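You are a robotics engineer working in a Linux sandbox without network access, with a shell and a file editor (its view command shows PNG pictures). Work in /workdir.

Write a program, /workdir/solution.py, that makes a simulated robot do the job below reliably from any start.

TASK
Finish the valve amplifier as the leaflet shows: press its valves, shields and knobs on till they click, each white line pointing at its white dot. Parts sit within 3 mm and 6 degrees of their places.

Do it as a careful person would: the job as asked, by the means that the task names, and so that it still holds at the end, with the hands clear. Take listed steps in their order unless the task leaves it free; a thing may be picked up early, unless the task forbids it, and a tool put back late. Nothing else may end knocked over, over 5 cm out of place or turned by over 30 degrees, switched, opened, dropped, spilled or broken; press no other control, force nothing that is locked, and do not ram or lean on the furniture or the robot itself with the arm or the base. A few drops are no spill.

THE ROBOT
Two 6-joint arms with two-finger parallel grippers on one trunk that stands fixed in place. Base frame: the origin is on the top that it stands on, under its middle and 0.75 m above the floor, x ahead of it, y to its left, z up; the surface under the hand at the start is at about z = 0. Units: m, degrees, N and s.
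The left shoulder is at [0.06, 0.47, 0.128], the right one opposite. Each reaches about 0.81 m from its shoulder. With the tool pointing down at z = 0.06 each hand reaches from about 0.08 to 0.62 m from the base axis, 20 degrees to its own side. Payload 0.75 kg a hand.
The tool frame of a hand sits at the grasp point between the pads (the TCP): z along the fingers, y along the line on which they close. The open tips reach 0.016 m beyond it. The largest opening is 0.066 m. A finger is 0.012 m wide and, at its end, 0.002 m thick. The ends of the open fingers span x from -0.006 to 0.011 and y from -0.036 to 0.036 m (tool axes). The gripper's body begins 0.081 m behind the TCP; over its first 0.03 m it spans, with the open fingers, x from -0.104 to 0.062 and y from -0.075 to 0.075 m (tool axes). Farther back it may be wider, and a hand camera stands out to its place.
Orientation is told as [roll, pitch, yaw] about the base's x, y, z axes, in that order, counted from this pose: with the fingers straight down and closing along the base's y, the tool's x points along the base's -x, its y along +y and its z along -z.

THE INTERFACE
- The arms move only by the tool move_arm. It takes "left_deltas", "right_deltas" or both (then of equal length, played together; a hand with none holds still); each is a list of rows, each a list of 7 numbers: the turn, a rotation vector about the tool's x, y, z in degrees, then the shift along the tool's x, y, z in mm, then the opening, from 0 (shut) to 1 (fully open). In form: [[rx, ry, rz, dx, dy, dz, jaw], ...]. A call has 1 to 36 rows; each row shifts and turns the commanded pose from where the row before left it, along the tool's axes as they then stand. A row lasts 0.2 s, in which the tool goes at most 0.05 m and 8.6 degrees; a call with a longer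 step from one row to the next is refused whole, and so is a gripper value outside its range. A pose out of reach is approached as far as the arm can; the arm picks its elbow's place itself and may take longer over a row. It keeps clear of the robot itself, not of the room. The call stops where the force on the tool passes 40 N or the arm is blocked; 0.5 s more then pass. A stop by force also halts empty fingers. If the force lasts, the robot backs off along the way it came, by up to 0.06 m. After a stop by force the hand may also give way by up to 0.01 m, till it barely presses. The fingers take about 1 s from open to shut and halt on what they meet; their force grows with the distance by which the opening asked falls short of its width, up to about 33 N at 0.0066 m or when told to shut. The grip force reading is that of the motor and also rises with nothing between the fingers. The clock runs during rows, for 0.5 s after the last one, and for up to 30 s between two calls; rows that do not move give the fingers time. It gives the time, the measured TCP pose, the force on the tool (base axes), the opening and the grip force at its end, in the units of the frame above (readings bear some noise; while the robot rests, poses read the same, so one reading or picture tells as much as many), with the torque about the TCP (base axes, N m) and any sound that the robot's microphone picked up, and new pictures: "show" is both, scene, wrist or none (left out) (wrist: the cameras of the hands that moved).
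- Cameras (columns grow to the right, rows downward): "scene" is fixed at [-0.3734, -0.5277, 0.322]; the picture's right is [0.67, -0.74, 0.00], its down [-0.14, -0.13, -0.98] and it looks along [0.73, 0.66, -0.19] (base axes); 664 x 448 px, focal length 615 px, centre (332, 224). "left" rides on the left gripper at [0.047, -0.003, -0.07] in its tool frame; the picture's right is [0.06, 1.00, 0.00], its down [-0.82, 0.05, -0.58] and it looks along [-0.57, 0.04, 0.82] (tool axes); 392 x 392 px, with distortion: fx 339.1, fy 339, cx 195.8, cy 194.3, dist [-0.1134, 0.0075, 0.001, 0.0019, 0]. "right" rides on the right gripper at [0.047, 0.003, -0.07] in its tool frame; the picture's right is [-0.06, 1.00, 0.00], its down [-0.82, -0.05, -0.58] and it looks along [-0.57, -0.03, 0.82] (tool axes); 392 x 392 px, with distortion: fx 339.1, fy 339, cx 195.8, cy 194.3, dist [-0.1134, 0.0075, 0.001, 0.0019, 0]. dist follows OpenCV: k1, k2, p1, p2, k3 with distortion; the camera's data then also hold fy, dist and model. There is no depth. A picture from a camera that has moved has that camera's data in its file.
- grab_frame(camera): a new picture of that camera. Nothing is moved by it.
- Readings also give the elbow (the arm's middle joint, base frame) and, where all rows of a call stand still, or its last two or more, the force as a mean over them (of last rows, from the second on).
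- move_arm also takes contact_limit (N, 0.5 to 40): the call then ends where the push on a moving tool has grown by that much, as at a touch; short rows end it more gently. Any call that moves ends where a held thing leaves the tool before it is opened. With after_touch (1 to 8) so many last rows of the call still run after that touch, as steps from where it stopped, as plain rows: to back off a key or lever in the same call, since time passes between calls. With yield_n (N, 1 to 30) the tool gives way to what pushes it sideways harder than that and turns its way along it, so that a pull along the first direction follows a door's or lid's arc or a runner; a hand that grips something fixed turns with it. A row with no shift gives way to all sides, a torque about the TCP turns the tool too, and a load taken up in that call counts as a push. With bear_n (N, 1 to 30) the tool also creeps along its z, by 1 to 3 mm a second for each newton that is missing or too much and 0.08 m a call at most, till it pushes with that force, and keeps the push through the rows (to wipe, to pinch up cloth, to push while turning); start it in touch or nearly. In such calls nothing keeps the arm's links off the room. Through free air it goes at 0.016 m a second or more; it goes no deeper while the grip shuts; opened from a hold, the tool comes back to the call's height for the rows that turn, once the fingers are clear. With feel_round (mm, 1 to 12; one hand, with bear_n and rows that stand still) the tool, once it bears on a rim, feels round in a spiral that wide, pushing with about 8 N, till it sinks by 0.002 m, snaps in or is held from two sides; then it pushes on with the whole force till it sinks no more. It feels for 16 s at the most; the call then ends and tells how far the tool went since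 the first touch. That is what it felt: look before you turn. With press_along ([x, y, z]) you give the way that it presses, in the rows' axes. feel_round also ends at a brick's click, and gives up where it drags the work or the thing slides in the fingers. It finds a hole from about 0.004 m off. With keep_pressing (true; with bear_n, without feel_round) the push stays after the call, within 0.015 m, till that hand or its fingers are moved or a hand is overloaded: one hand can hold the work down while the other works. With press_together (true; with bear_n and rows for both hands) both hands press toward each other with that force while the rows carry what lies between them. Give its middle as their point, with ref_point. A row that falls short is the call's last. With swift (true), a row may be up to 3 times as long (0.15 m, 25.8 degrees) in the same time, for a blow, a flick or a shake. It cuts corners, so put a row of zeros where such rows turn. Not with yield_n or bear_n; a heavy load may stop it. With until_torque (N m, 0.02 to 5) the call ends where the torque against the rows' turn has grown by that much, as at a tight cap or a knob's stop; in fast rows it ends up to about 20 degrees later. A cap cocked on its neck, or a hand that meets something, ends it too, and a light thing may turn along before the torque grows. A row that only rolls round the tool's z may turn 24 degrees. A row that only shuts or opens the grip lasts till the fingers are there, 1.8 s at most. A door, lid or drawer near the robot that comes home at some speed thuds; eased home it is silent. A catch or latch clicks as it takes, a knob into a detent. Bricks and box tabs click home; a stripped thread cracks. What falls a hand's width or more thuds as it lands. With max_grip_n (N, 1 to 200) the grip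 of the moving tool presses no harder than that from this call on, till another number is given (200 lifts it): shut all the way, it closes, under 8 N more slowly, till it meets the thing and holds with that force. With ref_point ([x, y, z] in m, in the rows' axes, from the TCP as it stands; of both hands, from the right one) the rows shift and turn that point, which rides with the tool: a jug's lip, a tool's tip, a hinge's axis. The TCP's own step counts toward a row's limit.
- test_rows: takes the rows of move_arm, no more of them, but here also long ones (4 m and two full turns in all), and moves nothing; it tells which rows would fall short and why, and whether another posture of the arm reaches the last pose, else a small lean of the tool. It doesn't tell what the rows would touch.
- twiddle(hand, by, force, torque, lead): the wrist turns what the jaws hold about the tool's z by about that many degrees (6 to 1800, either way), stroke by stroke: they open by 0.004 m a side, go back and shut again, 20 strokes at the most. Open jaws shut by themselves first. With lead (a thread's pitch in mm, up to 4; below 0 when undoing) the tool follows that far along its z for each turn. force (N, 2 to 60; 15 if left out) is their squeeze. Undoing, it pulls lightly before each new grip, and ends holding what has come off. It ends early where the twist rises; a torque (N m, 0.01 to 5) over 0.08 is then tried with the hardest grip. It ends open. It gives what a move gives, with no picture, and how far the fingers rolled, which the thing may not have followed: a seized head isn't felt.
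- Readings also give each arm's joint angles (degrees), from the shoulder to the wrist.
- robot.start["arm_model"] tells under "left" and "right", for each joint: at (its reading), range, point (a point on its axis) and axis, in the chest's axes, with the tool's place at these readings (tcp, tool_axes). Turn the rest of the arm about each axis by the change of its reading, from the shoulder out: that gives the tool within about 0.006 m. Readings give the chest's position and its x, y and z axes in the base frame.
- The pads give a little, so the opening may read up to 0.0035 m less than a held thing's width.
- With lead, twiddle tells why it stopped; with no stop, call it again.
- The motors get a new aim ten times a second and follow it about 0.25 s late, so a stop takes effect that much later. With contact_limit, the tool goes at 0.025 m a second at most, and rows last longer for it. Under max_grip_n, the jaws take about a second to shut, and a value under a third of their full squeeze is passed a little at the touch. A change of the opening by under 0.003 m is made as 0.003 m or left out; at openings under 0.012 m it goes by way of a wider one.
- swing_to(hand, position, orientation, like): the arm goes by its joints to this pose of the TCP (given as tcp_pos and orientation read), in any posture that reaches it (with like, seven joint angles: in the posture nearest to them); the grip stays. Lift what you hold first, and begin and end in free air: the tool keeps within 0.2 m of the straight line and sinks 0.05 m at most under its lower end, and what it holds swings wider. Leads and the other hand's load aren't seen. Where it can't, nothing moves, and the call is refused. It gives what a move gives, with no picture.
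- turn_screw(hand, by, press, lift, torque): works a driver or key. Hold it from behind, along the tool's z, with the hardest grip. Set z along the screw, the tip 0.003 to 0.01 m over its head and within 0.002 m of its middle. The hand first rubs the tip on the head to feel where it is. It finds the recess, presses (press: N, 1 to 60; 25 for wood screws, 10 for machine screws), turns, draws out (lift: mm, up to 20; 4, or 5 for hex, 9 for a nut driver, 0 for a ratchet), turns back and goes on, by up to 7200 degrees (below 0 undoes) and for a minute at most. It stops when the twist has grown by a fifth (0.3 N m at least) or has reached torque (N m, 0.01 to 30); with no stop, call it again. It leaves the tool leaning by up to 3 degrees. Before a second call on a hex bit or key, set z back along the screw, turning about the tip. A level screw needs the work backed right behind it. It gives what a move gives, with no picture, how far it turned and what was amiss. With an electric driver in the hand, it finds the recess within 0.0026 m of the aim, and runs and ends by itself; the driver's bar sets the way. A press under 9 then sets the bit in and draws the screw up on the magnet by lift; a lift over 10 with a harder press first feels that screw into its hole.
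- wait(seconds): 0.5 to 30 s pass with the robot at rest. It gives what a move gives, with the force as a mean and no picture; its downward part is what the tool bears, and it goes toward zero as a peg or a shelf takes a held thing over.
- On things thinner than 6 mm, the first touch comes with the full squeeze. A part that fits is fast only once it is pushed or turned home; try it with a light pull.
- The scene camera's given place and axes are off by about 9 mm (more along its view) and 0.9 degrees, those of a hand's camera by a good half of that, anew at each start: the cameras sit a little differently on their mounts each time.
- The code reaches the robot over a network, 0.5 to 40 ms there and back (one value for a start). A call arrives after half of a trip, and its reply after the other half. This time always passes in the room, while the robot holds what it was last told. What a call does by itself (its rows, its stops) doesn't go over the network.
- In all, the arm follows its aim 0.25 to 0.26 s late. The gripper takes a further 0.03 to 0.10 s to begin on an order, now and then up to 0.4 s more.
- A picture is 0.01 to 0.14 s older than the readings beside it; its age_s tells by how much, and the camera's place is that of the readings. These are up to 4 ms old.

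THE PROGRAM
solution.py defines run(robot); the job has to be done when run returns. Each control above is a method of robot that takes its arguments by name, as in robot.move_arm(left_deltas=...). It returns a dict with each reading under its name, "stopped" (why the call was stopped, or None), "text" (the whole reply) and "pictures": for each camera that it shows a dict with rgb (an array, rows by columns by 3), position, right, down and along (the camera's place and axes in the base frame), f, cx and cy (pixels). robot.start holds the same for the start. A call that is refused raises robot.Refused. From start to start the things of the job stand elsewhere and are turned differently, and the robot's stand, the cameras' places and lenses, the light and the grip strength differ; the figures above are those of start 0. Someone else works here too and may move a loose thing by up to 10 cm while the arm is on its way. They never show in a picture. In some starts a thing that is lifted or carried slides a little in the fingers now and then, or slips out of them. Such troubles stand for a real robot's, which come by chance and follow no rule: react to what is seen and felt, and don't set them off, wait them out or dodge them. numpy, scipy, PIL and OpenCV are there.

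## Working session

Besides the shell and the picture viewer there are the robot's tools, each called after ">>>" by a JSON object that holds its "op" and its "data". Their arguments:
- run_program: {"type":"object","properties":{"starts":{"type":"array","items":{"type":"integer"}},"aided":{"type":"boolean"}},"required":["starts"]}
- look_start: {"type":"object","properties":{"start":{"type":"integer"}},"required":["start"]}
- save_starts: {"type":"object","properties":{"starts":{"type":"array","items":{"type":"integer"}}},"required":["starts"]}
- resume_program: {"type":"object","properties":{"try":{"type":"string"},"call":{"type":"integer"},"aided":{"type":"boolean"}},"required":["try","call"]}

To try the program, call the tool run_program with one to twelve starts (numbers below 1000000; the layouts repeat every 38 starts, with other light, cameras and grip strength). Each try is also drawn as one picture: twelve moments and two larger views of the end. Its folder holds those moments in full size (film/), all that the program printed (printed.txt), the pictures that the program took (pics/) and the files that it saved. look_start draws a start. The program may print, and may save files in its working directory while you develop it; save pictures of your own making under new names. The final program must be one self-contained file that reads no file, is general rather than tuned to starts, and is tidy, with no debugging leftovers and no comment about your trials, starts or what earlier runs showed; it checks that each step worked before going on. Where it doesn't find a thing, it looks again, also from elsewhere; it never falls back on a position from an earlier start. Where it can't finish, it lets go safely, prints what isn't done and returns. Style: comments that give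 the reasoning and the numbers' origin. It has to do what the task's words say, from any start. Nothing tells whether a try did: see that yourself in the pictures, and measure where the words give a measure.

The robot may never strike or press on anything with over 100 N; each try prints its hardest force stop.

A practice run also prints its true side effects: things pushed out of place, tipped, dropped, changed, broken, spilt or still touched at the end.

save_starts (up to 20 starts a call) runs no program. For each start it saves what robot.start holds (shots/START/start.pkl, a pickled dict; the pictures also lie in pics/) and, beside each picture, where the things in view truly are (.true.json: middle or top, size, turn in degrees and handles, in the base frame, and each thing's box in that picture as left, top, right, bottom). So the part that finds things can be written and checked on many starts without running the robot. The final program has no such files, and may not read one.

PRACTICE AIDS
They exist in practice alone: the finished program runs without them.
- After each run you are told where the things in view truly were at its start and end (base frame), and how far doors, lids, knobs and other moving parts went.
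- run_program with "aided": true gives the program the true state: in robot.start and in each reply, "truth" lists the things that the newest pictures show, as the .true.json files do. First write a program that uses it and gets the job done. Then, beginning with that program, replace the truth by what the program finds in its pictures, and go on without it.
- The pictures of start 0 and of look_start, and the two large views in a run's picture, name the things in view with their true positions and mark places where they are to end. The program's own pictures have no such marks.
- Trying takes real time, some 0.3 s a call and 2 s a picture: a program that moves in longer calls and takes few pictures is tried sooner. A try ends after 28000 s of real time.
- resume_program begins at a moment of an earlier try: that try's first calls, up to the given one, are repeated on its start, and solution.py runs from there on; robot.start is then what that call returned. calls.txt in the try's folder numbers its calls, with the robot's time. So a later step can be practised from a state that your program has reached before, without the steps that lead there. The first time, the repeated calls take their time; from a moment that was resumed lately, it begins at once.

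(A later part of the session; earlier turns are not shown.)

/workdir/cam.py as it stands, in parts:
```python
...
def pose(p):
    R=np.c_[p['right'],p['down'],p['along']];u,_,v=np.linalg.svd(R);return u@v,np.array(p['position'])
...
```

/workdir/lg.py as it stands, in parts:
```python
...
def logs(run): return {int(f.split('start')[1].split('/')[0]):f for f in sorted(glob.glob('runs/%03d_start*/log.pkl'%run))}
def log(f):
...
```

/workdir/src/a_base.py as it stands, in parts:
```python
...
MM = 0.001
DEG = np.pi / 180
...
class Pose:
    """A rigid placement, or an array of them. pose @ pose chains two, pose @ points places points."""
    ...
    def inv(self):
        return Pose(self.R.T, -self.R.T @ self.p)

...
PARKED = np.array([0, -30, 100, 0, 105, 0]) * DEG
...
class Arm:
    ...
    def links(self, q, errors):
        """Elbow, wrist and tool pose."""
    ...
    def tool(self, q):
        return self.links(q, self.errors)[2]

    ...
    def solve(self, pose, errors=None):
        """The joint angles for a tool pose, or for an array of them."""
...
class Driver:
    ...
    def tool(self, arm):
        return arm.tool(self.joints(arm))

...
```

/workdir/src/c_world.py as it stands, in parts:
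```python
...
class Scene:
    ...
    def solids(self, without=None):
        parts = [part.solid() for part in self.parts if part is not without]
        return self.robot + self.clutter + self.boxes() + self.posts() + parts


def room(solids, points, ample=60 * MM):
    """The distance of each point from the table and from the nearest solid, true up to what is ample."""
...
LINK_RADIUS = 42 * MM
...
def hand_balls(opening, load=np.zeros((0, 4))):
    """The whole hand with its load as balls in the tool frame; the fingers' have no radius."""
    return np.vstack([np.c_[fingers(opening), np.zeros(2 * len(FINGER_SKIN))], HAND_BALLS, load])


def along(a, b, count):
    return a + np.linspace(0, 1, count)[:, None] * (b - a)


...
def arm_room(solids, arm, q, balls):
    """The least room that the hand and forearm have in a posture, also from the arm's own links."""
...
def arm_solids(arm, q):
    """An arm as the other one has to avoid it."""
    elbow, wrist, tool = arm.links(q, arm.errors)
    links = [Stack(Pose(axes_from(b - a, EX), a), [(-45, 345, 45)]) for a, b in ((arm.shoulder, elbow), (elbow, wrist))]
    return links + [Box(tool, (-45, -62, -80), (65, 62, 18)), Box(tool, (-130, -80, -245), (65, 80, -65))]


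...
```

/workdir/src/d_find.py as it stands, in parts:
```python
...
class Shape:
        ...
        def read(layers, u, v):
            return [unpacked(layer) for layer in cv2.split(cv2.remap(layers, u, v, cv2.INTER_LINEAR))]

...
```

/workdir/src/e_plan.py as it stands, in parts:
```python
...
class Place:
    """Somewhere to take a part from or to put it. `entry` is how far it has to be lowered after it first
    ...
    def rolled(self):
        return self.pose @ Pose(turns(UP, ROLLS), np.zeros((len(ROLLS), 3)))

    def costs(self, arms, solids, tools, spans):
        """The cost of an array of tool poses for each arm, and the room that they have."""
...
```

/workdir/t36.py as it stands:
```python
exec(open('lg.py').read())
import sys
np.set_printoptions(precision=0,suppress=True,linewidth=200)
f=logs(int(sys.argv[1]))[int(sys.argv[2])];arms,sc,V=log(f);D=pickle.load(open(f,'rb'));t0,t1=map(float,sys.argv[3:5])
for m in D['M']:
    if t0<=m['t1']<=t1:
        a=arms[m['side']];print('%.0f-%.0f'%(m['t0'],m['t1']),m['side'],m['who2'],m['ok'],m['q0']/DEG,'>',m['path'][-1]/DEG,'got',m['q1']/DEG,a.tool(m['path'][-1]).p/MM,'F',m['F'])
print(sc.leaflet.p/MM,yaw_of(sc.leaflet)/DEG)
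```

```bash
cd /workdir; export OMP_NUM_THREADS=1 OPENBLAS_NUM_THREADS=1; sed -n '/^1265/,/^1400/p' runs/034_start14/log.txt | cut -c1-220 | head -12;  python3 t36.py 34 14 1290 1335 | cut -c1-200
cat > t37.py <<'EOF'
exec(open('lg.py').read())
import sys
np.set_printoptions(precision=0,suppress=True,linewidth=200)
for s,n,xy in((14,154,(142,108)),(1,220,(172,206))):
    f=logs(34)[s];arms,sc,V=log(f);v=V[n-1];a=v.arm;sc.parts=[p for p in v.parts if np.linalg.norm(p.pose.p-(v.tool@v.held).p)>.02];pl=Place(Pose(np.eye(3),(*np.array(xy)*MM,.038)))
    c,cl=pl.costs([a],sc.solids(),pl.rolled()@v.held.inv(),np.array([.036,.048]));o=arm_solids(arms['left'],PARKED);print(s,v.tag,arms['left'].tool(PARKED).p/MM)
    for k in np.flatnonzero(c[0]<20):
        T=pl.rolled()[k]@v.held.inv();q=a.solve(T);e,w,_=a.links(q,a.errors);print(k,'%.1f'%c[0,k],q/DEG,'room %.0f'%(arm_room(sc.solids(),a,q,hand_balls(.036))/MM),'other %.0f'%(arm_room(o,a,q,hand_balls(.036))/MM),'fore',(room(sc.robot,along(e,w,7))-LINK_RADIUS).min()/MM//1,w/MM)
EOF
python3 t37.py
```

```text
1265 152 examine shield [ 467. -244.   19.] n 4 q0.31 f176  e0.3,0.2,-0.4 t90/90 
1265 152 plan shield right c7.5 r5.0 h52 b5 p-58 roll93 g7.9 > UP [142. 108.  38.] cpu 162
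1300 154    pre0.31 [closed w35.0 e0.7,0.4,0.6 t90/90]
1300 154    
1300 154 SETBACK there is no way there
1322 156    [hover e0.9,-0.2,0.2 t90/90] [down w35.0 e1.0,-0.1,0.3 t90/90]
1323 157   put e18.3,-3.9,-0.4 t90/90 
1340 158 amp [0.23 0.02]
1375 162 examine shield [ 450. -240.   19.] n 4 q0.31 f137  e1.2,0.4,-0.2 t90/90 
1375 162 plan shield right c7.6 r4.5 h54 b5 p-61 roll95 g5.5 > UP [159. 111.  38.] cpu 182
1407 164    pre0.30 [closed w35.0 e0.3,0.4,-0.2 t90/90]
1438 166    [hover e0.1,-0.2,0.4 t0/1] [down w35.0 e-0.6,-1.0,0.4 t0/1]
1289-1290 right sink True [ 37.  53.  48. -17. 107. -35.] > [ 37.  53.  48. -17. 106. -35.] got [ 37.  53.  49. -17. 106. -34.] [ 474. -227.   32.] F [6. 6. 0.]
1290-1291 right sink True [ 37.  53.  49. -17. 106. -34.] > [ 37.  54.  49. -17. 105. -34.] got [ 37.  54.  49. -17. 105. -34.] [ 474. -227.   24.] F [-2. -0.  0.]
1291-1293 right grasp True [ 37.  54.  49. -17. 105. -34.] > [ 37.  54.  49. -17. 105. -34.] got [ 37.  54.  49. -17. 105. -34.] [ 473. -227.   22.] F [3. 3. 1.]
1293-1294 right grasp True [ 37.  54.  49. -17. 105. -34.] > [ 37.  54.  49. -17. 105. -34.] got [ 37.  54.  49. -17. 104. -34.] [ 473. -227.   22.] F [ 0.  0. -0.]
1294-1295 right grasp True [ 37.  54.  49. -17. 104. -34.] > [ 37.  54.  49. -17. 105. -34.] got [ 37.  54.  49. -17. 105. -34.] [ 473. -227.   22.] F [-6. -4. -1.]
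1297-1300 right withdraw True [ 37.  54.  49. -17. 105. -34.] > [ 37.  52.  35. -19. 120. -40.] got [ 37.  52.  36. -19. 120. -40.] [ 477. -229.  117.] F [ 1.  1. -2.]
1300-1303 right withdraw True [ 37.  52.  36. -19. 120. -40.] > [ 37.  52.  36. -19. 120. -40.] got [ 37.  52.  37. -19. 119. -39.] [ 475. -230.  112.] F [11.  8.  1.]
1303-1304 right approach True [ 37.  52.  37. -19. 119. -39.] > [ 37.  52.  35. -19. 120. -40.] got [ 37.  52.  36. -19. 119. -40.] [ 478. -229.  113.] F [10.  7.  1.]
1305-1308 right put True [ 37.  52.  36. -19. 119. -40.] > [ 37.  53.  48. -17. 107. -35.] got [ 37.  53.  49. -17. 106. -34.] [ 473. -228.   34.] F [-9. -7. -2.]
1308-1310 right put True [ 37.  53.  49. -17. 106. -34.] > [ 37.  54.  49. -17. 106. -34.] got [ 37.  53.  49. -17. 105. -34.] [ 473. -228.   27.] F [6. 5. 0.]
1310-1311 right put True [ 37.  53.  49. -17. 105. -34.] > [ 37.  54.  49. -17. 106. -34.] got [ 37.  53.  49. -17. 105. -34.] [ 473. -228.   27.] F [-2. -2. -1.]
1311-1312 right put True [ 37.  53.  49. -17. 105. -34.] > [ 37.  54.  49. -17. 106. -34.] got [ 37.  53.  50. -17. 105. -34.] [ 473. -228.   27.] F [-2. -3.  0.]
1312-1314 right put True [ 37.  53.  50. -17. 105. -34.] > [ 37.  54.  49. -17. 106. -34.] got [ 37.  53.  49. -17. 105. -34.] [ 473. -228.   27.] F [-8. -8. -0.]
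1314-1315 right put True [ 37.  53.  49. -17. 105. -34.] > [ 37.  54.  49. -17. 106. -34.] got [ 37.  53.  49. -17. 105. -34.] [ 473. -228.   27.] F [-8. -6. -0.]
1315-1316 right put True [ 37.  53.  49. -17. 105. -34.] > [ 37.  54.  49. -17. 105. -34.] got [ 37.  54.  49. -17. 105. -34.] [ 473. -228.   20.] F [-1. -0.  4.]
1320-1322 right withdraw True [ 37.  54.  50. -17. 105. -34.] > [ 37.  52.  34. -20. 121. -40.] got [ 37.  52.  35. -20. 121. -40.] [ 476. -231.  121.] F [-9. -6. -3.]
1323-1327 right view_of True [ 37.  52.  35. -20. 121. -40.] > [ 34.  28.  63. -49.  94. -20.] got [ 34.  28.  63. -49.  94. -20.] [ 538. -333.  224.] F [10.  6.  2.]
1327-1334 right view_of True [ 34.  28.  63. -49.  94. -20.] > [ 47.  33.  45.  55.  96. 138.] got [ 47.  32.  46.  55.  96. 138.] [292.  10. 296.] F [-3. -4. -2.]
[539. 155.   0.] -98.19243147660116
14 closed [261. 468. 322.]
1 15.8 [  72.   32.   98.   92.   29. -113.] room 9 other 40 fore 80.0 [195. -56. 162.]
2 2.6 [  68.   36.   89.   76.   44. -108.] room 5 other 40 fore 110.0 [236. -36. 162.]
1 closed [264. 478. 323.]
19 10.6 [ 72.  46.  67.  68.  35. -86.] room 10 other 55 fore 82.0 [227.  37. 173.]
20 2.8 [ 68.  54.  52.  62.  54. -86.] room 5 other 55 fore 107.0 [269.  57. 173.]
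```

```bash
cd /workdir; ls; wc -l src/*.py x_dev.py; cat mk.sh; cat ed.py; cat src/a_base.py
```

```text
amp1.py
an.py
ba.py
cam.py
dat.py
e1.py
e10.py
e11.py
e12.py
e13.py
e14.py
e15.py
e16.py
e17.py
e18.py
e19.py
e2.py
e3.py
e4.py
e5.py
e6.py
e7.py
e8.py
e9.py
ed.py
fits.pkl
flat0.pkl
flat1.pkl
fr.py
ih.py
inhand.pkl
kfit.py
kfit2.py
kfit3.py
kin.py
lay.py
lg.py
lib0.py
lib1.py
mk.sh
mm.py
mont.py
o0.txt
o1.txt
o2.txt
off.py
p1.py
p2.py
parts0.pkl
parts1.pkl
pics
runs
sag.py
shots
show.py
side.py
solution.py
src
src_027
src_033
st.py
start0
t1.py
t10.py
t11.py
t12.py
t13.py
t14.py
t15.py
t16.py
t17.py
t18.py
t19.py
t2.py
t20.py
t21.py
t22.py
t23.py
t24.py
t25.py
t26.py
t27.py
t28.py
t29.py
t3.py
t30.py
t31.py
t32.py
t33.py
t34.py
t35.py
t36.py
t37.py
t4.py
t5.py
t6.py
t7.py
t8.py
t9.py
tab.py
v
vv.pkl
x_common.py
x_dev.py
   332 src/a_base.py
   193 src/b_view.py
   214 src/c_world.py
   483 src/d_find.py
   225 src/e_plan.py
   654 src/f_job.py
   112 x_dev.py
  2213 total
cat src/*.py x_dev.py > solution.py; python3 -c "import solution"
def sub(f,a,b,n=1):
    f='/workdir/src/'+[x for x in __import__('os').listdir('/workdir/src') if x.startswith(f)][0] if len(f)==1 else f
    s=open(f).read();assert s.count(a)>=1,(f,a);assert n==0 or s.count(a)==1,('many',f,a);open(f,'w').write(s.replace(a,b))
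def cut(f,a,b,new):
    f='/workdir/src/'+[x for x in __import__('os').listdir('/workdir/src') if x.startswith(f)][0] if len(f)==1 else f
    s=open(f).read();i=s.index(a);j=s.index(b,i+1) if b else len(s);open(f,'w').write(s[:i]+new+s[j:])
from collections import Counter, namedtuple

import cv2
import numpy as np
from scipy.optimize import least_squares
from scipy.spatial.transform import Rotation

MM = 0.001
DEG = np.pi / 180
EX, EY, UP = np.eye(3)
SIDES = ("left", "right")


class Setback(Exception):
    """A step didn't work."""


class Stopped(Setback):
    """The robot broke off a move."""


class Missing(Setback):
    """Something is no longer where it was."""


# --------------------------------------------------------------------------- geometry

def unit(v):
    return v / (np.linalg.norm(v, axis=-1, keepdims=True) + 1e-12)


def turn(rotvec):
    """The rotation matrix of a rotation vector."""
    return cv2.Rodrigues(np.asarray(rotvec, float))[0]


def turns(axis, angles):
    """The rotation matrices about one axis for an array of angles."""
    cross, angles = np.cross(np.eye(3), axis), np.asarray(angles)[..., None, None]
    return np.eye(3) + np.sin(angles) * cross + (1 - np.cos(angles)) * (cross @ cross)


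def turn_of(matrix):
    """The rotation vector of a rotation matrix."""
    return Rotation.from_matrix(matrix).as_rotvec()


def angle_between(a, b):
    return np.arccos(np.clip(unit(a) @ unit(b), -1, 1))


def heading(angle):
    return np.stack([np.cos(angle), np.sin(angle), 0.0 * angle], -1)


def wrapped(angle):
    return (angle + np.pi) % (2 * np.pi) - np.pi


def axes_from(z, x):
    """Axes with the given z, and with x as near to the given one as it can be."""
    z = unit(np.asarray(z, float))
    x = x - z * (x @ z)
    if np.linalg.norm(x) < 1e-6:
        x = np.cross(z, [0.48, 0.6, 0.64])
    x = unit(x)
    return np.column_stack([x, np.cross(z, x), z])


class Pose:
    """A rigid placement, or an array of them. pose @ pose chains two, pose @ points places points."""

    def __init__(self, R=np.eye(3), p=(0, 0, 0)):
        self.R, self.p = R, np.array(p, float)

    def __matmul__(self, other):
        if isinstance(other, Pose):
            return Pose(self.R @ other.R, (self.R @ other.p[..., None])[..., 0] + self.p)
        return np.asarray(other) @ self.R.T + self.p

    def __getitem__(self, index):
        return Pose(self.R[index], self.p[index])

    def inv(self):
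        return Pose(self.R.T, -self.R.T @ self.p)

    def local(self, points):
        return (points - self.p) @ self.R

    def shifted(self, by):
        return Pose(self.R, self.p + by)

    def nudged(self, step):
        """Turned about its own origin by step[:3] and shifted by step[3:], along the outer axes."""
        return Pose(turn(step[:3]) @ self.R, self.p + step[3:])

    def toward(self, other, share):
        return self.nudged(share * np.r_[turn_of(other.R @ self.R.T), other.p - self.p])

    def gap(self, other):
        """The distance and the angle to another pose."""
        return np.linalg.norm(self.p - other.p), np.linalg.norm(turn_of(self.R.T @ other.R))


def placed(poses, points):
    """A list of points placed by each of an array of poses."""
    return points @ np.swapaxes(poses.R, -1, -2) + poses.p[..., None, :]


def flat_pose(x, y, yaw, z=0.0):
    return Pose(turn(UP * yaw), (x, y, z))


def yaw_of(pose):
    return np.arctan2(pose.R[1, 0], pose.R[0, 0])


# --------------------------------------------------------------------------- the arms

# Link lengths as robot.start["arm_model"] gives them.
UPPER_ARM = np.array([0.05955, 0, 0.3])
FOREARM, HAND = 0.3, 0.2
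WRIST_TO_TOOL = np.array([[0, 0, 1], [0, 1, 0], [-1, 0, 0.0]])
# The tool's axes at an orientation of zero.
TOOL_DOWN = np.diag([-1.0, 1, -1])
# The joints' ranges less a margin. Past 76 degrees the waist meets the trunk; the wrist is kept
# bent one way, clear of its singular posture.
JOINT_RANGE = np.array([[-60, 74], [-95, 67], [16, 172], [-165, 165], [14, 122], [-169, 169]]) * DEG
PARKED = np.array([0, -30, 100, 0, 105, 0]) * DEG
# How far each joint trails its command through friction, measured by coming at a pose from both sides.
JOINT_LAG = np.array([0.1, 0.55, 0.4, 0.15, 0.15, 0.1]) * DEG
# How far each joint gives under the arm's own weight, for each metre of level lever to the TCP.
JOINT_SAG = np.array([0, 1.87, 1.35, 2.15, 1.39, 0]) * DEG
JOINT_STIFFNESS = np.array([60, 265, 227, 78, 50, 10])
FULL_OPENING = 66 * MM
NO_ERRORS = np.zeros(17)


class Arm:
    """Kinematics of one arm. Joint angles are always those that the motors read; `errors` holds what
    calibration found between these and the truth: 6 joint offsets, the shoulder's shift (3) and tilt (2),
    and the turn (3) and shift (3) of the camera on its mount."""

    def __init__(self, side, start):
        self.side = side
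        self.shoulder = np.add(start["chest position"], start["arm_model"][side]["point"][1])
        self.signs = np.array([-1, 1, 1, -1, 1, -1]) if side == "left" else np.ones(6)
        self.errors = NO_ERRORS
        self.opening, self.trim = FULL_OPENING, np.zeros(6)
        self.command, self.in_step = None, False
        # Postures at which the robot has refused to go on.
        self.barred = []
        self.nominal_mount = read_tool(start, side).inv() @ read_camera(start["pictures"][side])

    def links(self, q, errors):
        """Elbow, wrist and tool pose."""
        a = (q + errors[:6]) * self.signs
        upper = turn([*errors[9:11], 0]) @ turn(UP * a[0]) @ turn(EY * a[1])
        fore = upper @ turn(EY * (a[2] - np.pi / 2))
        R = fore @ turn(EX * a[3]) @ turn(EY * a[4]) @ turn(EX * a[5]) @ WRIST_TO_TOOL
        elbow = self.shoulder + errors[6:9] + upper @ UPPER_ARM
        wrist = elbow + fore[:, 0] * FOREARM
        return elbow, wrist, Pose(R, wrist + R[:, 2] * HAND)

    def elbow(self, q):
        """The elbow's place for an array of postures."""
        a = (q + self.errors[:6]) * self.signs
        return self.shoulder + turns(UP, a[..., 0]) @ turns(EY, a[..., 1]) @ UPPER_ARM

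    def tool(self, q):
        return self.links(q, self.errors)[2]

    def tool_as_read(self, q):
        return self.links(q, NO_ERRORS)[2]

    def jacobian(self, q):
        """How the TCP shifts (first three rows) and turns with each joint."""
        moved = [self.tool_as_read(q + 1e-4 * joint) for joint in np.eye(6)]
        here = self.tool_as_read(q)
        return np.array([np.r_[pose.p - here.p, turn_of(pose.R @ here.R.T)] for pose in moved]).T / 1e-4

    def sag(self, q):
        return JOINT_SAG * self.jacobian(q)[2]

    def wind_up(self, q, push):
        """How far the command has to lie beyond the joints for the tool to exert a force and torque."""
        return push @ self.jacobian(q) / JOINT_STIFFNESS

    def mount(self, errors=None):
        """The camera's pose in the tool frame."""
        return self.nominal_mount.nudged((self.errors if errors is None else errors)[11:])

    def solve(self, pose, errors=None):
        """The joint angles for a tool pose, or for an array of them."""
        errors = self.errors if errors is None else errors
        pose = Pose(turn([*errors[9:11], 0]), self.shoulder + errors[6:9]).inv() @ pose
        x, y, z = np.moveaxis(pose.p - HAND * pose.R[..., 2], -1, 0)
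        out, upper = np.hypot(x, y), np.linalg.norm(UPPER_ARM)
        span, crank = np.hypot(out, z), np.arctan2(UPPER_ARM[0], UPPER_ARM[2])
        rise = np.arccos(np.clip((upper ** 2 + span ** 2 - FOREARM ** 2) / (2 * upper * span), -1, 1))
        bend = np.arccos(np.clip((span ** 2 - upper ** 2 - FOREARM ** 2) / (2 * upper * FOREARM), -1, 1))
        waist, lean, elbow = np.arctan2(y, x), np.arctan2(out, z) - rise - crank, bend + crank
        W = turns(-EY, lean + elbow - np.pi / 2) @ turns(-UP, waist) @ pose.R @ WRIST_TO_TOOL.T
        a = [waist, lean, elbow, np.arctan2(W[..., 1, 0], -W[..., 2, 0]), np.arccos(np.clip(W[..., 0, 0], -1, 1)),
             np.arctan2(W[..., 0, 1], W[..., 0, 2])]
        return wrapped(np.stack(a, -1) * self.signs - errors[:6])

    def reach(self, pose, spare=0.0):
        """The joint angles for a true tool pose, or None if they are not within range by `spare`."""
        q = self.solve(pose)
        return q if range_left(q) > spare else None


def range_left(q):
    return np.minimum(q - JOINT_RANGE[:, 0], JOINT_RANGE[:, 1] - q).min(-1)


def read_tool(reply, side):
    turned = Rotation.from_euler("xyz", reply[side + "_orientation"], degrees=True).as_matrix()
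    return Pose(turned @ TOOL_DOWN, reply[side + "_tcp_pos"])


def read_camera(picture):
    return Pose(axes_from(picture["along"], np.asarray(picture["right"])), picture["position"])


class Driver:
    """Sends moves to the robot and keeps its latest readings. Rows count from the commanded pose, which
    the robot doesn't report, so that is tracked here. It also counts how often a part has been heard to
    snap home and to pop out again."""

    def __init__(self, robot):
        self.robot, self.reply, self.snaps, self.pops = robot, robot.start, 0, 0
        self.arms = {side: Arm(side, robot.start) for side in SIDES}
        for arm in self.arms.values():
            self.take_command(arm)

    def receive(self, reply):
        self.reply, heard = reply, str(reply.get("heard", ""))
        self.snaps += heard.count("snap")
        self.pops += heard.count("pop")

    def joints(self, arm):
        """The TCP reading is finer than the joint readings, so it is used wherever both agree."""
        coarse = np.delete(self.reply[arm.side + "_joint angles"], 2) * DEG
        change = wrapped(arm.solve(read_tool(self.reply, arm.side), NO_ERRORS) - coarse)
        return coarse + change if np.abs(change).max() < 1 * DEG else coarse

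    def tool(self, arm):
        return arm.tool(self.joints(arm))

    def width(self, arm):
        return self.reply[arm.side + "_width"]

    def take_command(self, arm):
        """A swing to where the arm already is gives it a known command, under which it presses on nothing."""
        q = self.joints(arm)
        arm.command = arm.tool_as_read(q + arm.sag(q))
        orientation = Rotation.from_matrix(arm.command.R @ TOOL_DOWN).as_euler("xyz", degrees=True)
        try:
            self.receive(self.robot.swing_to(hand=arm.side, position=arm.command.p.tolist(), orientation=orientation.tolist(),
                                             like=list(self.reply[arm.side + "_joint angles"])))
            arm.in_step = True
        except self.robot.Refused:
            # After a stop, the robot's own command is near the pose that it reads.
            arm.command, arm.in_step = read_tool(self.reply, arm.side), False

    def send(self, arm, rows, **options):
        """Plays rows of (turn, shift)."""
        for first in range(0, len(rows), 36):
            batch = np.array(rows[first:first + 36])
            deltas = np.c_[batch, np.full(len(batch), arm.opening / FULL_OPENING)].tolist()
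            try:
                self.receive(self.robot.move_arm(**{arm.side + "_deltas": deltas}, **options))
            except self.robot.Refused as refusal:
                raise Stopped(str(refusal)) from refusal
            for row in batch:
                arm.command = arm.command @ Pose(turn(row[:3] * DEG), row[3:] * MM)
            reason = self.reply["stopped"]
            if not reason and "out of reach" in self.reply["text"]:
                reason = "a pose is out of reach"
                arm.barred.append(self.joints(arm))
            if reason:
                self.take_command(arm)
                raise Stopped(reason)

    def play(self, arm, aims):
        """Commands a list of joint angles as they are, one row each where that is not too long."""
        rows = []
        poses = [arm.command] + [arm.tool_as_read(aim) for aim in aims]
        for a, b in zip(poses, poses[1:]):
            distance, angle = a.gap(b)
            count = int(max(distance / (48 * MM), angle / (8.4 * DEG))) + 1
            for k in range(count):
                step = a.toward(b, k / count).inv() @ a.toward(b, (k + 1) / count)
                rows.append(np.r_[turn_of(step.R) / DEG, step.p / MM])
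        self.send(arm, rows)

    def follow(self, arm, path):
        """Moves through a list of joint angles. Each joint is led by its friction lag while it moves;
        the lead is taken back at the end, or the joint would creep on while the robot rests."""
        q = self.joints(arm)
        aims, lead = [], np.zeros(6)
        for goal in path:
            way = goal - q
            lead = np.clip(lead + 3 * way, -JOINT_LAG, JOINT_LAG)
            distance = np.linalg.norm(arm.tool(goal).p - arm.tool(q).p)
            count = int(max(distance / (40 * MM), np.abs(way).max() / (8 * DEG))) + 1
            aims += [q + way * k / count + lead for k in range(1, count + 1)]
            q = goal
            # What settling has taught holds only nearby.
            arm.trim = arm.trim * np.exp(-distance / 0.15)
        self.play(arm, [aim + arm.sag(aim) + arm.trim for aim in aims + [aims[-1]] * 2 + [q]])

    def settle(self, arm, pose, within=0.6 * MM, tries=5):
        """Corrects the small rest by which the soft joints miss a pose."""
        q = arm.solve(pose)
        for _ in range(tries):
            distance, angle = self.tool(arm).gap(pose)
            if distance + 0.05 * angle < within:
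                break
            self.follow(arm, [q])
            arm.trim = np.clip(arm.trim + 0.3 * (q - self.joints(arm)), -0.4 * DEG, 0.4 * DEG)

    def set_opening(self, arm, opening):
        arm.opening = float(np.clip(opening, 0, FULL_OPENING))
        self.send(arm, np.zeros((2, 6)))

    def look(self, arm):
        """A still row lets the arm come to rest and gives a picture together with its readings."""
        self.send(arm, np.zeros((1, 6)), show="wrist")
        return View(arm, self.joints(arm), self.reply["pictures"][arm.side], self.width(arm))
```

```bash
cd /workdir; cat src/b_view.py src/c_world.py
```

```text
# --------------------------------------------------------------------------- pictures

class View:
    """A hand camera's picture with the pose that it was taken from."""

    def __init__(self, arm, q, picture, width):
        self.arm, self.q, self.width = arm, q, width
        self.rgb = np.asarray(picture["rgb"], np.uint8)
        self.size = np.array(self.rgb.shape[1::-1])
        self.focal = np.array([picture["f"], picture.get("fy", picture["f"])])
        self.centre = np.array([picture["cx"], picture["cy"]])
        self.dist = np.asarray(picture.get("dist", np.zeros(5)), float)
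        self.place()

    def place(self):
        self.tool = self.arm.tool(self.q)
        self.camera = self.tool @ self.arm.mount()

    def project(self, points, camera=None):
        """Pixels of points; those behind the camera or far outside its field get (-99, -99)."""
        P = (camera or self.camera).local(points)
        depth = np.maximum(P[..., 2], 1e-4)
        x, y = P[..., 0] / depth, P[..., 1] / depth
        k1, k2, p1, p2, k3 = self.dist
        r2 = x * x + y * y
        radial = 1 + r2 * (k1 + r2 * (k2 + r2 * k3))
        uv = np.stack([x * radial + 2 * p1 * x * y + p2 * (r2 + 2 * x * x),
                       y * radial + 2 * p2 * x * y + p1 * (r2 + 2 * y * y)], -1)
        return np.where((r2 < 1.5)[..., None], uv * self.focal + self.centre, -99.0)

    def inside(self, uv, border=2):
        return np.all((uv >= border) & (uv <= self.size - 1 - border), axis=-1)

    def pixel_size(self, point):
        return max(self.camera.local(point)[2], 0.03) / self.focal[0]


def sample(image, uv):
    """Bilinear values of an image at pixels of any array shape; zero outside it."""
    flat = uv.reshape(-1, 2).astype(np.float32)
    grid = np.zeros((len(flat) // 1024 + 1, 1024, 2), np.float32)
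    grid.reshape(-1, 2)[:len(flat)] = flat
    values = cv2.remap(image, grid, None, cv2.INTER_LINEAR)
    return values.reshape(-1, *image.shape[2:])[:len(flat)].reshape(uv.shape[:-1] + image.shape[2:])


def square(count, step):
    """A centred square grid of points in the plane z = 0."""
    line = (np.arange(count) - (count - 1) / 2) * step
    return np.stack([*np.meshgrid(line, line), np.zeros((count, count))], -1)


def vertex(before, at, after):
    """Where the parabola through three equally spaced values peaks, from the middle one."""
    return np.clip((before - after) / np.minimum(2 * (before - 2 * at + after), -1e-9), -1, 1)


def aimed(arm, eye, target, roll):
    """The tool pose that puts the camera at `eye`, facing `target`, its picture's right toward `roll`."""
    along = unit(target - eye)
    down = unit(np.cross(along, heading(roll)))
    return Pose(np.stack([np.cross(down, along), down, along], -1), eye) @ arm.mount().inv()


# --------------------------------------------------------------------------- the amplifier

# The amplifier's frame lies on the table under its middle: x along the sockets, from GAIN to VOLUME,
# y toward the transformers. Its measures were triangulated from hand camera pictures.
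DECK, SOCKET_TOP = 50.7 * MM, 64.5 * MM
SOCKETS = np.array([[-75, -2], [-25, -2], [26, -2], [75, -2]]) * MM
SHAFTS = np.array([[-62, -60], [0, -60], [62, -60]]) * MM
AMID_MARKS = np.array([0, -30 * MM, DECK])
SOCKET_DOT, SHAFT_DOT = heading(-90 * DEG), heading(-135 * DEG)
PATCH_STEP = 0.4 * MM


def drawn(half, shape):
    """A smooth-edged template of a shape(x, y), given in mm."""
    count = int(2 * half * MM / PATCH_STEP)
    x, y, _ = np.moveaxis(square(4 * count, PATCH_STEP / 4) / MM, -1, 0)
    return cv2.resize(shape(x, y).astype(np.float32), (count, count), interpolation=cv2.INTER_AREA)


def socket_face(x, y):
    face = (np.hypot(x, y) < 15.5) & (np.hypot(x, y) > 4.2) & ~((np.abs(x) < 1.3) & (np.abs(y + 2.8) < 2.8))
    for pin in (np.arange(8) + 0.5) * 45 * DEG:
        face &= np.hypot(x - 8.7 * np.sin(pin), y - 8.7 * np.cos(pin)) > 1.4
    return face


def deck_marks():
    """(place, template) of the 4 socket faces, the 7 white dots and the 30 dial ticks."""
    dot = drawn(4.8, lambda x, y: np.hypot(x, y) < 3)
    marks = [(np.r_[xy, SOCKET_TOP], drawn(11.2, socket_face)) for xy in SOCKETS]
    marks += [(np.r_[xy, DECK] + 24 * MM * SOCKET_DOT, dot) for xy in SOCKETS]
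    marks += [(np.r_[xy, DECK] + 18 * MM * SHAFT_DOT, dot) for xy in SHAFTS]
    for angle in np.arange(-45, 199, 27) * DEG:
        c, s, _ = heading(angle)
        tick = drawn(3.6, lambda x, y: (np.abs(x * c + y * s) < 2) & (np.abs(y * c - x * s) < 0.5))
        marks += [(np.r_[xy, DECK] + 16.26 * MM * heading(angle), tick) for xy in SHAFTS]
    return marks


MARKS = deck_marks()


def match_marks(view, amp, marks, reach):
    """Looks for deck marks within `reach` of where they should be. Gives their places and pixels.
    Correlation is normalised, so that glare on the deck does no harm."""
    red = np.float32(view.rgb[..., 0])
    places, pixels = [], []
    for place, template in marks:
        if not view.inside(view.project(amp @ place), 5):
            continue
        grid = square(len(template) + 2 * int(reach / PATCH_STEP), PATCH_STEP)
        patch = sample(red, view.project(amp @ (place + grid)).clip(0, view.size - 1))
        blur = 0.9 * view.pixel_size(amp @ place) / PATCH_STEP
        template = cv2.GaussianBlur(template, (0, 0), blur, borderType=cv2.BORDER_REPLICATE)
        score = cv2.matchTemplate(patch, template, cv2.TM_CCOEFF_NORMED)
        row, column = np.unravel_index(score.argmax(), score.shape)
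        if score.max() > 0.7 and 0 < min(row, column) and max(row, column) < len(score) - 1:
            peak = np.array([column + vertex(*score[row, column - 1:column + 2]),
                             row + vertex(*score[row - 1:row + 2, column])])
            places.append(place)
            pixels.append(view.project(amp @ (place + np.r_[(peak - (len(score) - 1) / 2) * PATCH_STEP, 0])))
    return np.reshape(places, (-1, 3)), np.reshape(pixels, (-1, 2))


def track_amp(view, amp, doubt):
    """Refines the amplifier's pose in one view, from coarse marks to fine ones. `doubt` is how far the
    given pose may be off. Gives the pose, and the marks that agree with it."""
    step = np.zeros(6)
    spread = np.repeat([doubt / 0.25, doubt], 3)
    stages = [(22 * MM, MARKS[:4], 6), (8 * MM, MARKS[:11], 2), (3 * MM, MARKS, 0.7), (1.6 * MM, MARKS, 0.4)]
    for reach, marks, noise in stages:
        if reach > 3 * doubt and reach > 3 * MM:
            continue
        places, pixels = match_marks(view, amp.nudged(step), marks, reach)
        if len(places):
            step = least_squares(lambda s: np.r_[(view.project(amp.nudged(s) @ places) - pixels).ravel() / noise,
                                                 s / spread], step, loss="cauchy", x_scale=0.01).x
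    amp = amp.nudged(step)
    good = np.linalg.norm(view.project(amp @ places) - pixels, axis=1) < 1.2
    return amp, places[good], pixels[good]


def search_amp(view):
    """Finds the amplifier anywhere in a view, by its row of four pale sockets on blue."""
    step, middle = 2 * MM, np.array([0.3, 0.05, SOCKET_TOP])
    uv = view.project(middle + square(320, step))
    pale = np.log(sample(view.rgb, uv)[..., 0] + 20.0)
    guesses = []
    grid = square(100, step)
    for yaw in np.arange(0, 360, 4) * DEG:
        x, y, _ = np.moveaxis(grid @ turn(UP * yaw), -1, 0)
        discs = np.min([np.hypot(x - sx, y - sy) for sx, sy in SOCKETS], axis=0) < 15.5 * MM
        around = (np.abs(x) < 98 * MM) & (np.abs(y) < 24 * MM) & ~discs
        score = cv2.filter2D(pale, -1, (discs / discs.sum() - around / around.sum()).astype(np.float32))
        row, column = np.unravel_index(score.argmax(), score.shape)
        guesses.append((score.max(), *(middle[:2] + (np.array([column, row]) - 159.5) * step), yaw))
    found = [track_amp(view, flat_pose(*guess[1:]), 10 * MM) for guess in sorted(guesses, reverse=True)[:6]]
    amp, places, _ = max(found, key=lambda result: len(result[1]))
    return amp if len(places) >= 14 else None


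def calibrate(arms, amp, sightings):
    """Fits the arms' errors and the amplifier's place to sightings (view, amplifier's pose as the camera
    saw it). Gives the amplifier's pose and each sighting's miss."""
    # Expected sizes of the errors, from the robot's description.
    spread = np.repeat([2 * DEG, 4 * MM, 1.5 * MM, 0.3 * DEG, 0.5 * DEG, 5 * MM], [6, 2, 1, 2, 3, 3])

    def misses(x):
        errors, wanted, out = dict(zip(arms, x[3:].reshape(len(arms), -1))), flat_pose(*x[:3]), []
        for view, seen in sightings:
            mine = errors[view.arm]
            got = view.arm.links(view.q, mine)[2] @ view.arm.mount(mine) @ seen
            # A turn counts as the shift that it makes at 0.2 m, about the distance of view.
            out.append(np.r_[turn_of(got.R @ wanted.R.T) * 0.2, got @ (UP * DECK) - wanted @ (UP * DECK)])
        return np.array(out)

    def cost(x):
        miss = misses(x).ravel() / (0.3 * MM)
        return np.r_[miss / (1 + (miss / 2) ** 2) ** 0.25, (x[3:].reshape(len(arms), -1) / spread).ravel()]

    first = np.r_[amp.p[:2], yaw_of(amp), np.ravel([arm.errors for arm in arms])]
    x = least_squares(cost, first, x_scale=0.01, ftol=1e-3).x
    for arm, errors in zip(arms, x[3:].reshape(len(arms), -1)):
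        arm.errors = errors
    for view, _ in sightings:
        view.place()
    return flat_pose(*x[:3]), np.linalg.norm(misses(x), axis=1)


# --------------------------------------------------------------------------- the things on the table

def outside_by(*excess):
    """The signed distance to a box, from how far a point exceeds it along each axis."""
    return np.sqrt(sum(np.maximum(over, 0) ** 2 for over in excess)) + np.minimum(np.max(excess, 0), 0)


class Box:
    """A box between two corners, given in mm in some frame."""

    def __init__(self, frame, low, high):
        self.pose, self.half = frame @ Pose(p=np.add(low, high) / 2 * MM), np.subtract(high, low) / 2 * MM

    def distance(self, points):
        return outside_by(*np.moveaxis(np.abs(self.pose.local(points)) - self.half, -1, 0))

    def depth(self, origin, rays):
        """How far along each ray the box is met; infinite where it is missed."""
        ends = [(side * self.half - self.pose.local(origin)) / (rays @ self.pose.R + 1e-12) for side in (-1, 1)]
        near, far = np.minimum(*ends).max(-1), np.maximum(*ends).min(-1)
        return np.where((near < far) & (near > 0), near, np.inf)


class Stack:
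    """Cylinders (from height, to height, radius), given in mm, round the z axis of some frame."""

    def __init__(self, frame, cylinders):
        self.pose, self.cylinders = frame, np.array(cylinders) * MM

    def distance(self, points):
        x, y, z = np.moveaxis(self.pose.local(points), -1, 0)
        out = np.sqrt(x * x + y * y)
        return np.min([outside_by(out - r, np.maximum(low - z, z - high)) for low, high, r in self.cylinders], axis=0)


class Scene:
    """What is known to stand on the table. Until the survey has shown better, everything low and
    everything far ahead counts as taken."""

    def __init__(self, arms):
        # The trunk and the arms' feet, as large as test_rows shows them to be.
        self.robot = [Stack(Pose(), [(0, 600, 80)])]
        self.robot += [Stack(flat_pose(*arm.shoulder[:2], 0), [(0, 85, 122), (0, 160, 70)]) for arm in arms]
        self.clutter = [Box(Pose(), (-900, -900, 0), (900, 900, 125)), Box(Pose(), (460, -900, 0), (900, 900, 300))]
        self.amp = self.valve_board = self.knob_board = self.leaflet = None
        self.parts = []

    def boxes(self):
        """The amplifier's case and transformers, and the two boards."""
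        boxes = []
        if self.amp:
            boxes += [Box(self.amp, (-100, -90, 0), (100, 90, 50))]
            boxes += [Box(self.amp, (x - 5.5, -92, 0), (x + 5.5, 92, 52)) for x in (-105.5, 105.5)]
            boxes += [Box(self.amp, (x - 33, 42, 0), (x + 33, 83, 102)) for x in (-52, 52)]
        if self.valve_board:
            boxes += [Box(self.valve_board, (-62.5, -72.5, 0), (62.5, 72.5, 8)),
                      Box(self.valve_board, (-56, -65.5, 0), (56, 65.5, 23))]
        if self.knob_board:
            boxes += [Box(self.knob_board, (-65, -80, 0), (65, 80, 8))]
        if self.leaflet:
            boxes += [Box(self.leaflet @ Pose(turn(EX * -30 * DEG), (0, -98 * MM, 0)), (-210, 0, 0), (210, 150, 306))]
        return boxes

    def posts(self):
        """The amplifier's sockets and shafts."""
        places = [(xy, 15.5) for xy in SOCKETS] + [(xy, 3) for xy in SHAFTS] if self.amp else []
        return [Stack(self.amp @ flat_pose(*xy, 0), [(50, 64.5, radius)]) for xy, radius in places]

    def missing(self):
        return [kind for kind in (*VALVES, SHIELD, KNOB) if sum(part.kind is kind for part in self.parts) < kind.wanted]

    def loose(self, kind):
        return [part for part in self.parts if part.kind is kind and not part.fitted]

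    def fitted(self):
        return [part for part in self.parts if part.fitted]

    def on_amp(self, part):
        return np.all(np.abs(self.amp.local(part.pose.p)[:2]) < [111 * MM, 92 * MM])

    def fence(self):
        """Beyond the surveyed part of the table, other things count as standing everywhere."""
        self.clutter = [Box(Pose(), (640, -900, 0), (900, 900, 900))]
        for sign in (1, -1):
            edge = max([sign * self.amp.p[1] + 0.46] + [sign * part.pose.p[1] + 0.07 for part in self.parts]) / MM
            near, far = sorted([sign * edge, sign * 1000])
            self.clutter += [Box(Pose(), (-900, near, 0), (900, far, 80)), Box(Pose(), (430, near, 0), (900, far, 300))]

    def solids(self, without=None):
        parts = [part.solid() for part in self.parts if part is not without]
        return self.robot + self.clutter + self.boxes() + self.posts() + parts


def room(solids, points, ample=60 * MM):
    """The distance of each point from the table and from the nearest solid, true up to what is ample."""
    middle = points.reshape(-1, 3).mean(0)
    reach = np.linalg.norm(points - middle, axis=-1).max() + ample
    least = points[..., 2]
    for solid in solids:
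        if solid.distance(middle) < reach:
            least = np.minimum(least, solid.distance(points))
    return least


# --------------------------------------------------------------------------- keeping clear

# A finger's cross-section as the other hand's camera shows it, in mm and tool axes: z, least and
# greatest x, and how far its inner and outer faces lie outside half the opening.
FINGER = np.array([(-70, -21, 19, 6.5, 28), (-48, -28, 28, 5, 28), (-38, -25, 21, 4.5, 26.5),
                   (-20, -18, 16, 3, 18.5), (0, -9, 12, 1, 9), (16, -3, 8, 0, 2.5)]) * MM
# Balls (x, y, z, radius) round the rail, the two cameras and the wrist.
HAND_BALLS = np.array([(x, y, -87, 20) for x in (-10, 12) for y in range(-60, 61, 20)]
                      + [(47, 0, -80, 16), (-48, 0, -116, 30), (-74, 0, -118, 32), (-98, 0, -112, 32),
                         (-8, 0, -128, 42), (-8, 0, -164, 46), (-8, 0, -200, 46)]) * MM
LINK_RADIUS = 42 * MM
TRANSIT_ROOM = 15 * MM


def finger_skin():
    """Points on the finger that lies toward +y, at no opening; denser toward the tip."""
    points = []
    for z in np.array([16, 13, 9, 4, -2, -9, -17, -26, -37, -48, -60]) * MM:
        least, most, inner, outer = (np.interp(z, FINGER[:, 0], column) for column in FINGER[:, 1:].T)
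        points += [(x, y, z) for x in np.linspace(least, most, 3 + int((most - least) / (11 * MM)))
                   for y in (inner, outer)]
        points += [(x, (inner + outer) / 2, z) for x in (least, most) if z < 0]
    return np.array(points)


FINGER_SKIN = finger_skin()


def fingers(opening):
    one = FINGER_SKIN + EY * opening / 2
    return np.vstack([one, one * [1, -1, 1]])


def hand_balls(opening, load=np.zeros((0, 4))):
    """The whole hand with its load as balls in the tool frame; the fingers' have no radius."""
    return np.vstack([np.c_[fingers(opening), np.zeros(2 * len(FINGER_SKIN))], HAND_BALLS, load])


def along(a, b, count):
    return a + np.linspace(0, 1, count)[:, None] * (b - a)


def own_room(arm, q, tools):
    """The room between the hand's body and the upper arm, for arrays of postures and their tool poses."""
    points = placed(tools, HAND_BALLS[:, :3]) - arm.shoulder
    link = (arm.elbow(q) - arm.shoulder)[..., None, :]
    share = np.clip(np.sum(points * link, -1, keepdims=True) / (UPPER_ARM @ UPPER_ARM), 0, 1)
    return (np.linalg.norm(points - share * link, axis=-1) - HAND_BALLS[:, 3]).min(-1) - LINK_RADIUS - 8 * MM


def arm_room(solids, arm, q, balls):
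    """The least room that the hand and forearm have in a posture, also from the arm's own links."""
    elbow, wrist, tool = arm.links(q, arm.errors)
    forearm, front = along(elbow, wrist, 7), HAND_BALLS[:-3]
    own = np.linalg.norm((tool @ front[:, :3])[:, None] - forearm[:-1], axis=-1).min(1) - front[:, 3] - 0.6 * LINK_RADIUS
    points, radii = np.vstack([tool @ balls[:, :3], forearm]), np.r_[balls[:, 3], [LINK_RADIUS] * 7]
    return min((room(solids, points) - radii).min(), own.min(), own_room(arm, q, tool))


def arm_solids(arm, q):
    """An arm as the other one has to avoid it."""
    elbow, wrist, tool = arm.links(q, arm.errors)
    links = [Stack(Pose(axes_from(b - a, EX), a), [(-45, 345, 45)]) for a, b in ((arm.shoulder, elbow), (elbow, wrist))]
    return links + [Box(tool, (-45, -62, -80), (65, 62, 18)), Box(tool, (-130, -80, -245), (65, 80, -65))]


def find_route(solids, arm, start, goal, balls, rng):
    """Postures that lead from one to another in free air: straight if that is clear, else by way of
    raised ones. None if there is no such way."""
    ends = [arm_room(solids, arm, q, balls) for q in (start, goal)]
    tips = [arm.tool(q).p for q in (start, goal)]

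    def clear(a, b):
        for q in along(a, b, 2 + int(np.abs(b - a).max() / (3 * DEG)))[1:]:
            # Near an end that is itself close to something, the room needed grows with the distance gone.
            gone = np.linalg.norm(arm.tool(q).p - tips, axis=1)
            if arm_room(solids, arm, q, balls) < min(TRANSIT_ROOM, *(ends + 0.1 * gone - 2 * MM)):
                return False
        return True

    def raised(q, spread):
        pose = arm.tool(q).nudged(np.r_[rng.normal(0, 8 * spread, 3), rng.normal([0, 0, 2 * spread], spread)])
        return arm.solve(pose)

    if clear(start, goal):
        return [goal]
    for attempt in range(300):
        spread = 15 * MM + 0.15 * MM * attempt
        vias = [raised(q, spread) for q in ([(start + goal) / 2], [start, goal], [start], [goal])[attempt % 4]]
        if all(arm.reach(arm.tool(q)) is not None for q in vias):
            if all(clear(a, b) for a, b in zip([start] + vias, vias + [goal])):
                return vias + [goal]
    return None


def viewpoints(solids, arm, start, target, distances, slants, merit, rng):
    """Yields postures that show a target from the given range of distances and of angles off the
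    vertical, best first by merit(directions to the eye, postures) less the joints' travel."""
    slant = rng.uniform(*slants, (2500, 1)) * DEG
    directions = np.sin(slant) * heading(rng.uniform(0, 7, len(slant))) + np.cos(slant) * UP
    eyes = target + directions * rng.uniform(*distances, slant.shape)
    postures = arm.solve(aimed(arm, eyes, target, rng.uniform(0, 7, len(slant))))
    usable = (range_left(postures) > 3 * DEG) & (np.abs(postures[:, 3]) < 115 * DEG)
    postures, directions = postures[usable], directions[usable]
    balls = hand_balls(FULL_OPENING)
    for q in postures[np.argsort(0.06 * np.abs(postures - start).max(1) - merit(directions, postures))]:
        if arm_room(solids, arm, q, balls) > TRANSIT_ROOM:
            yield q
```

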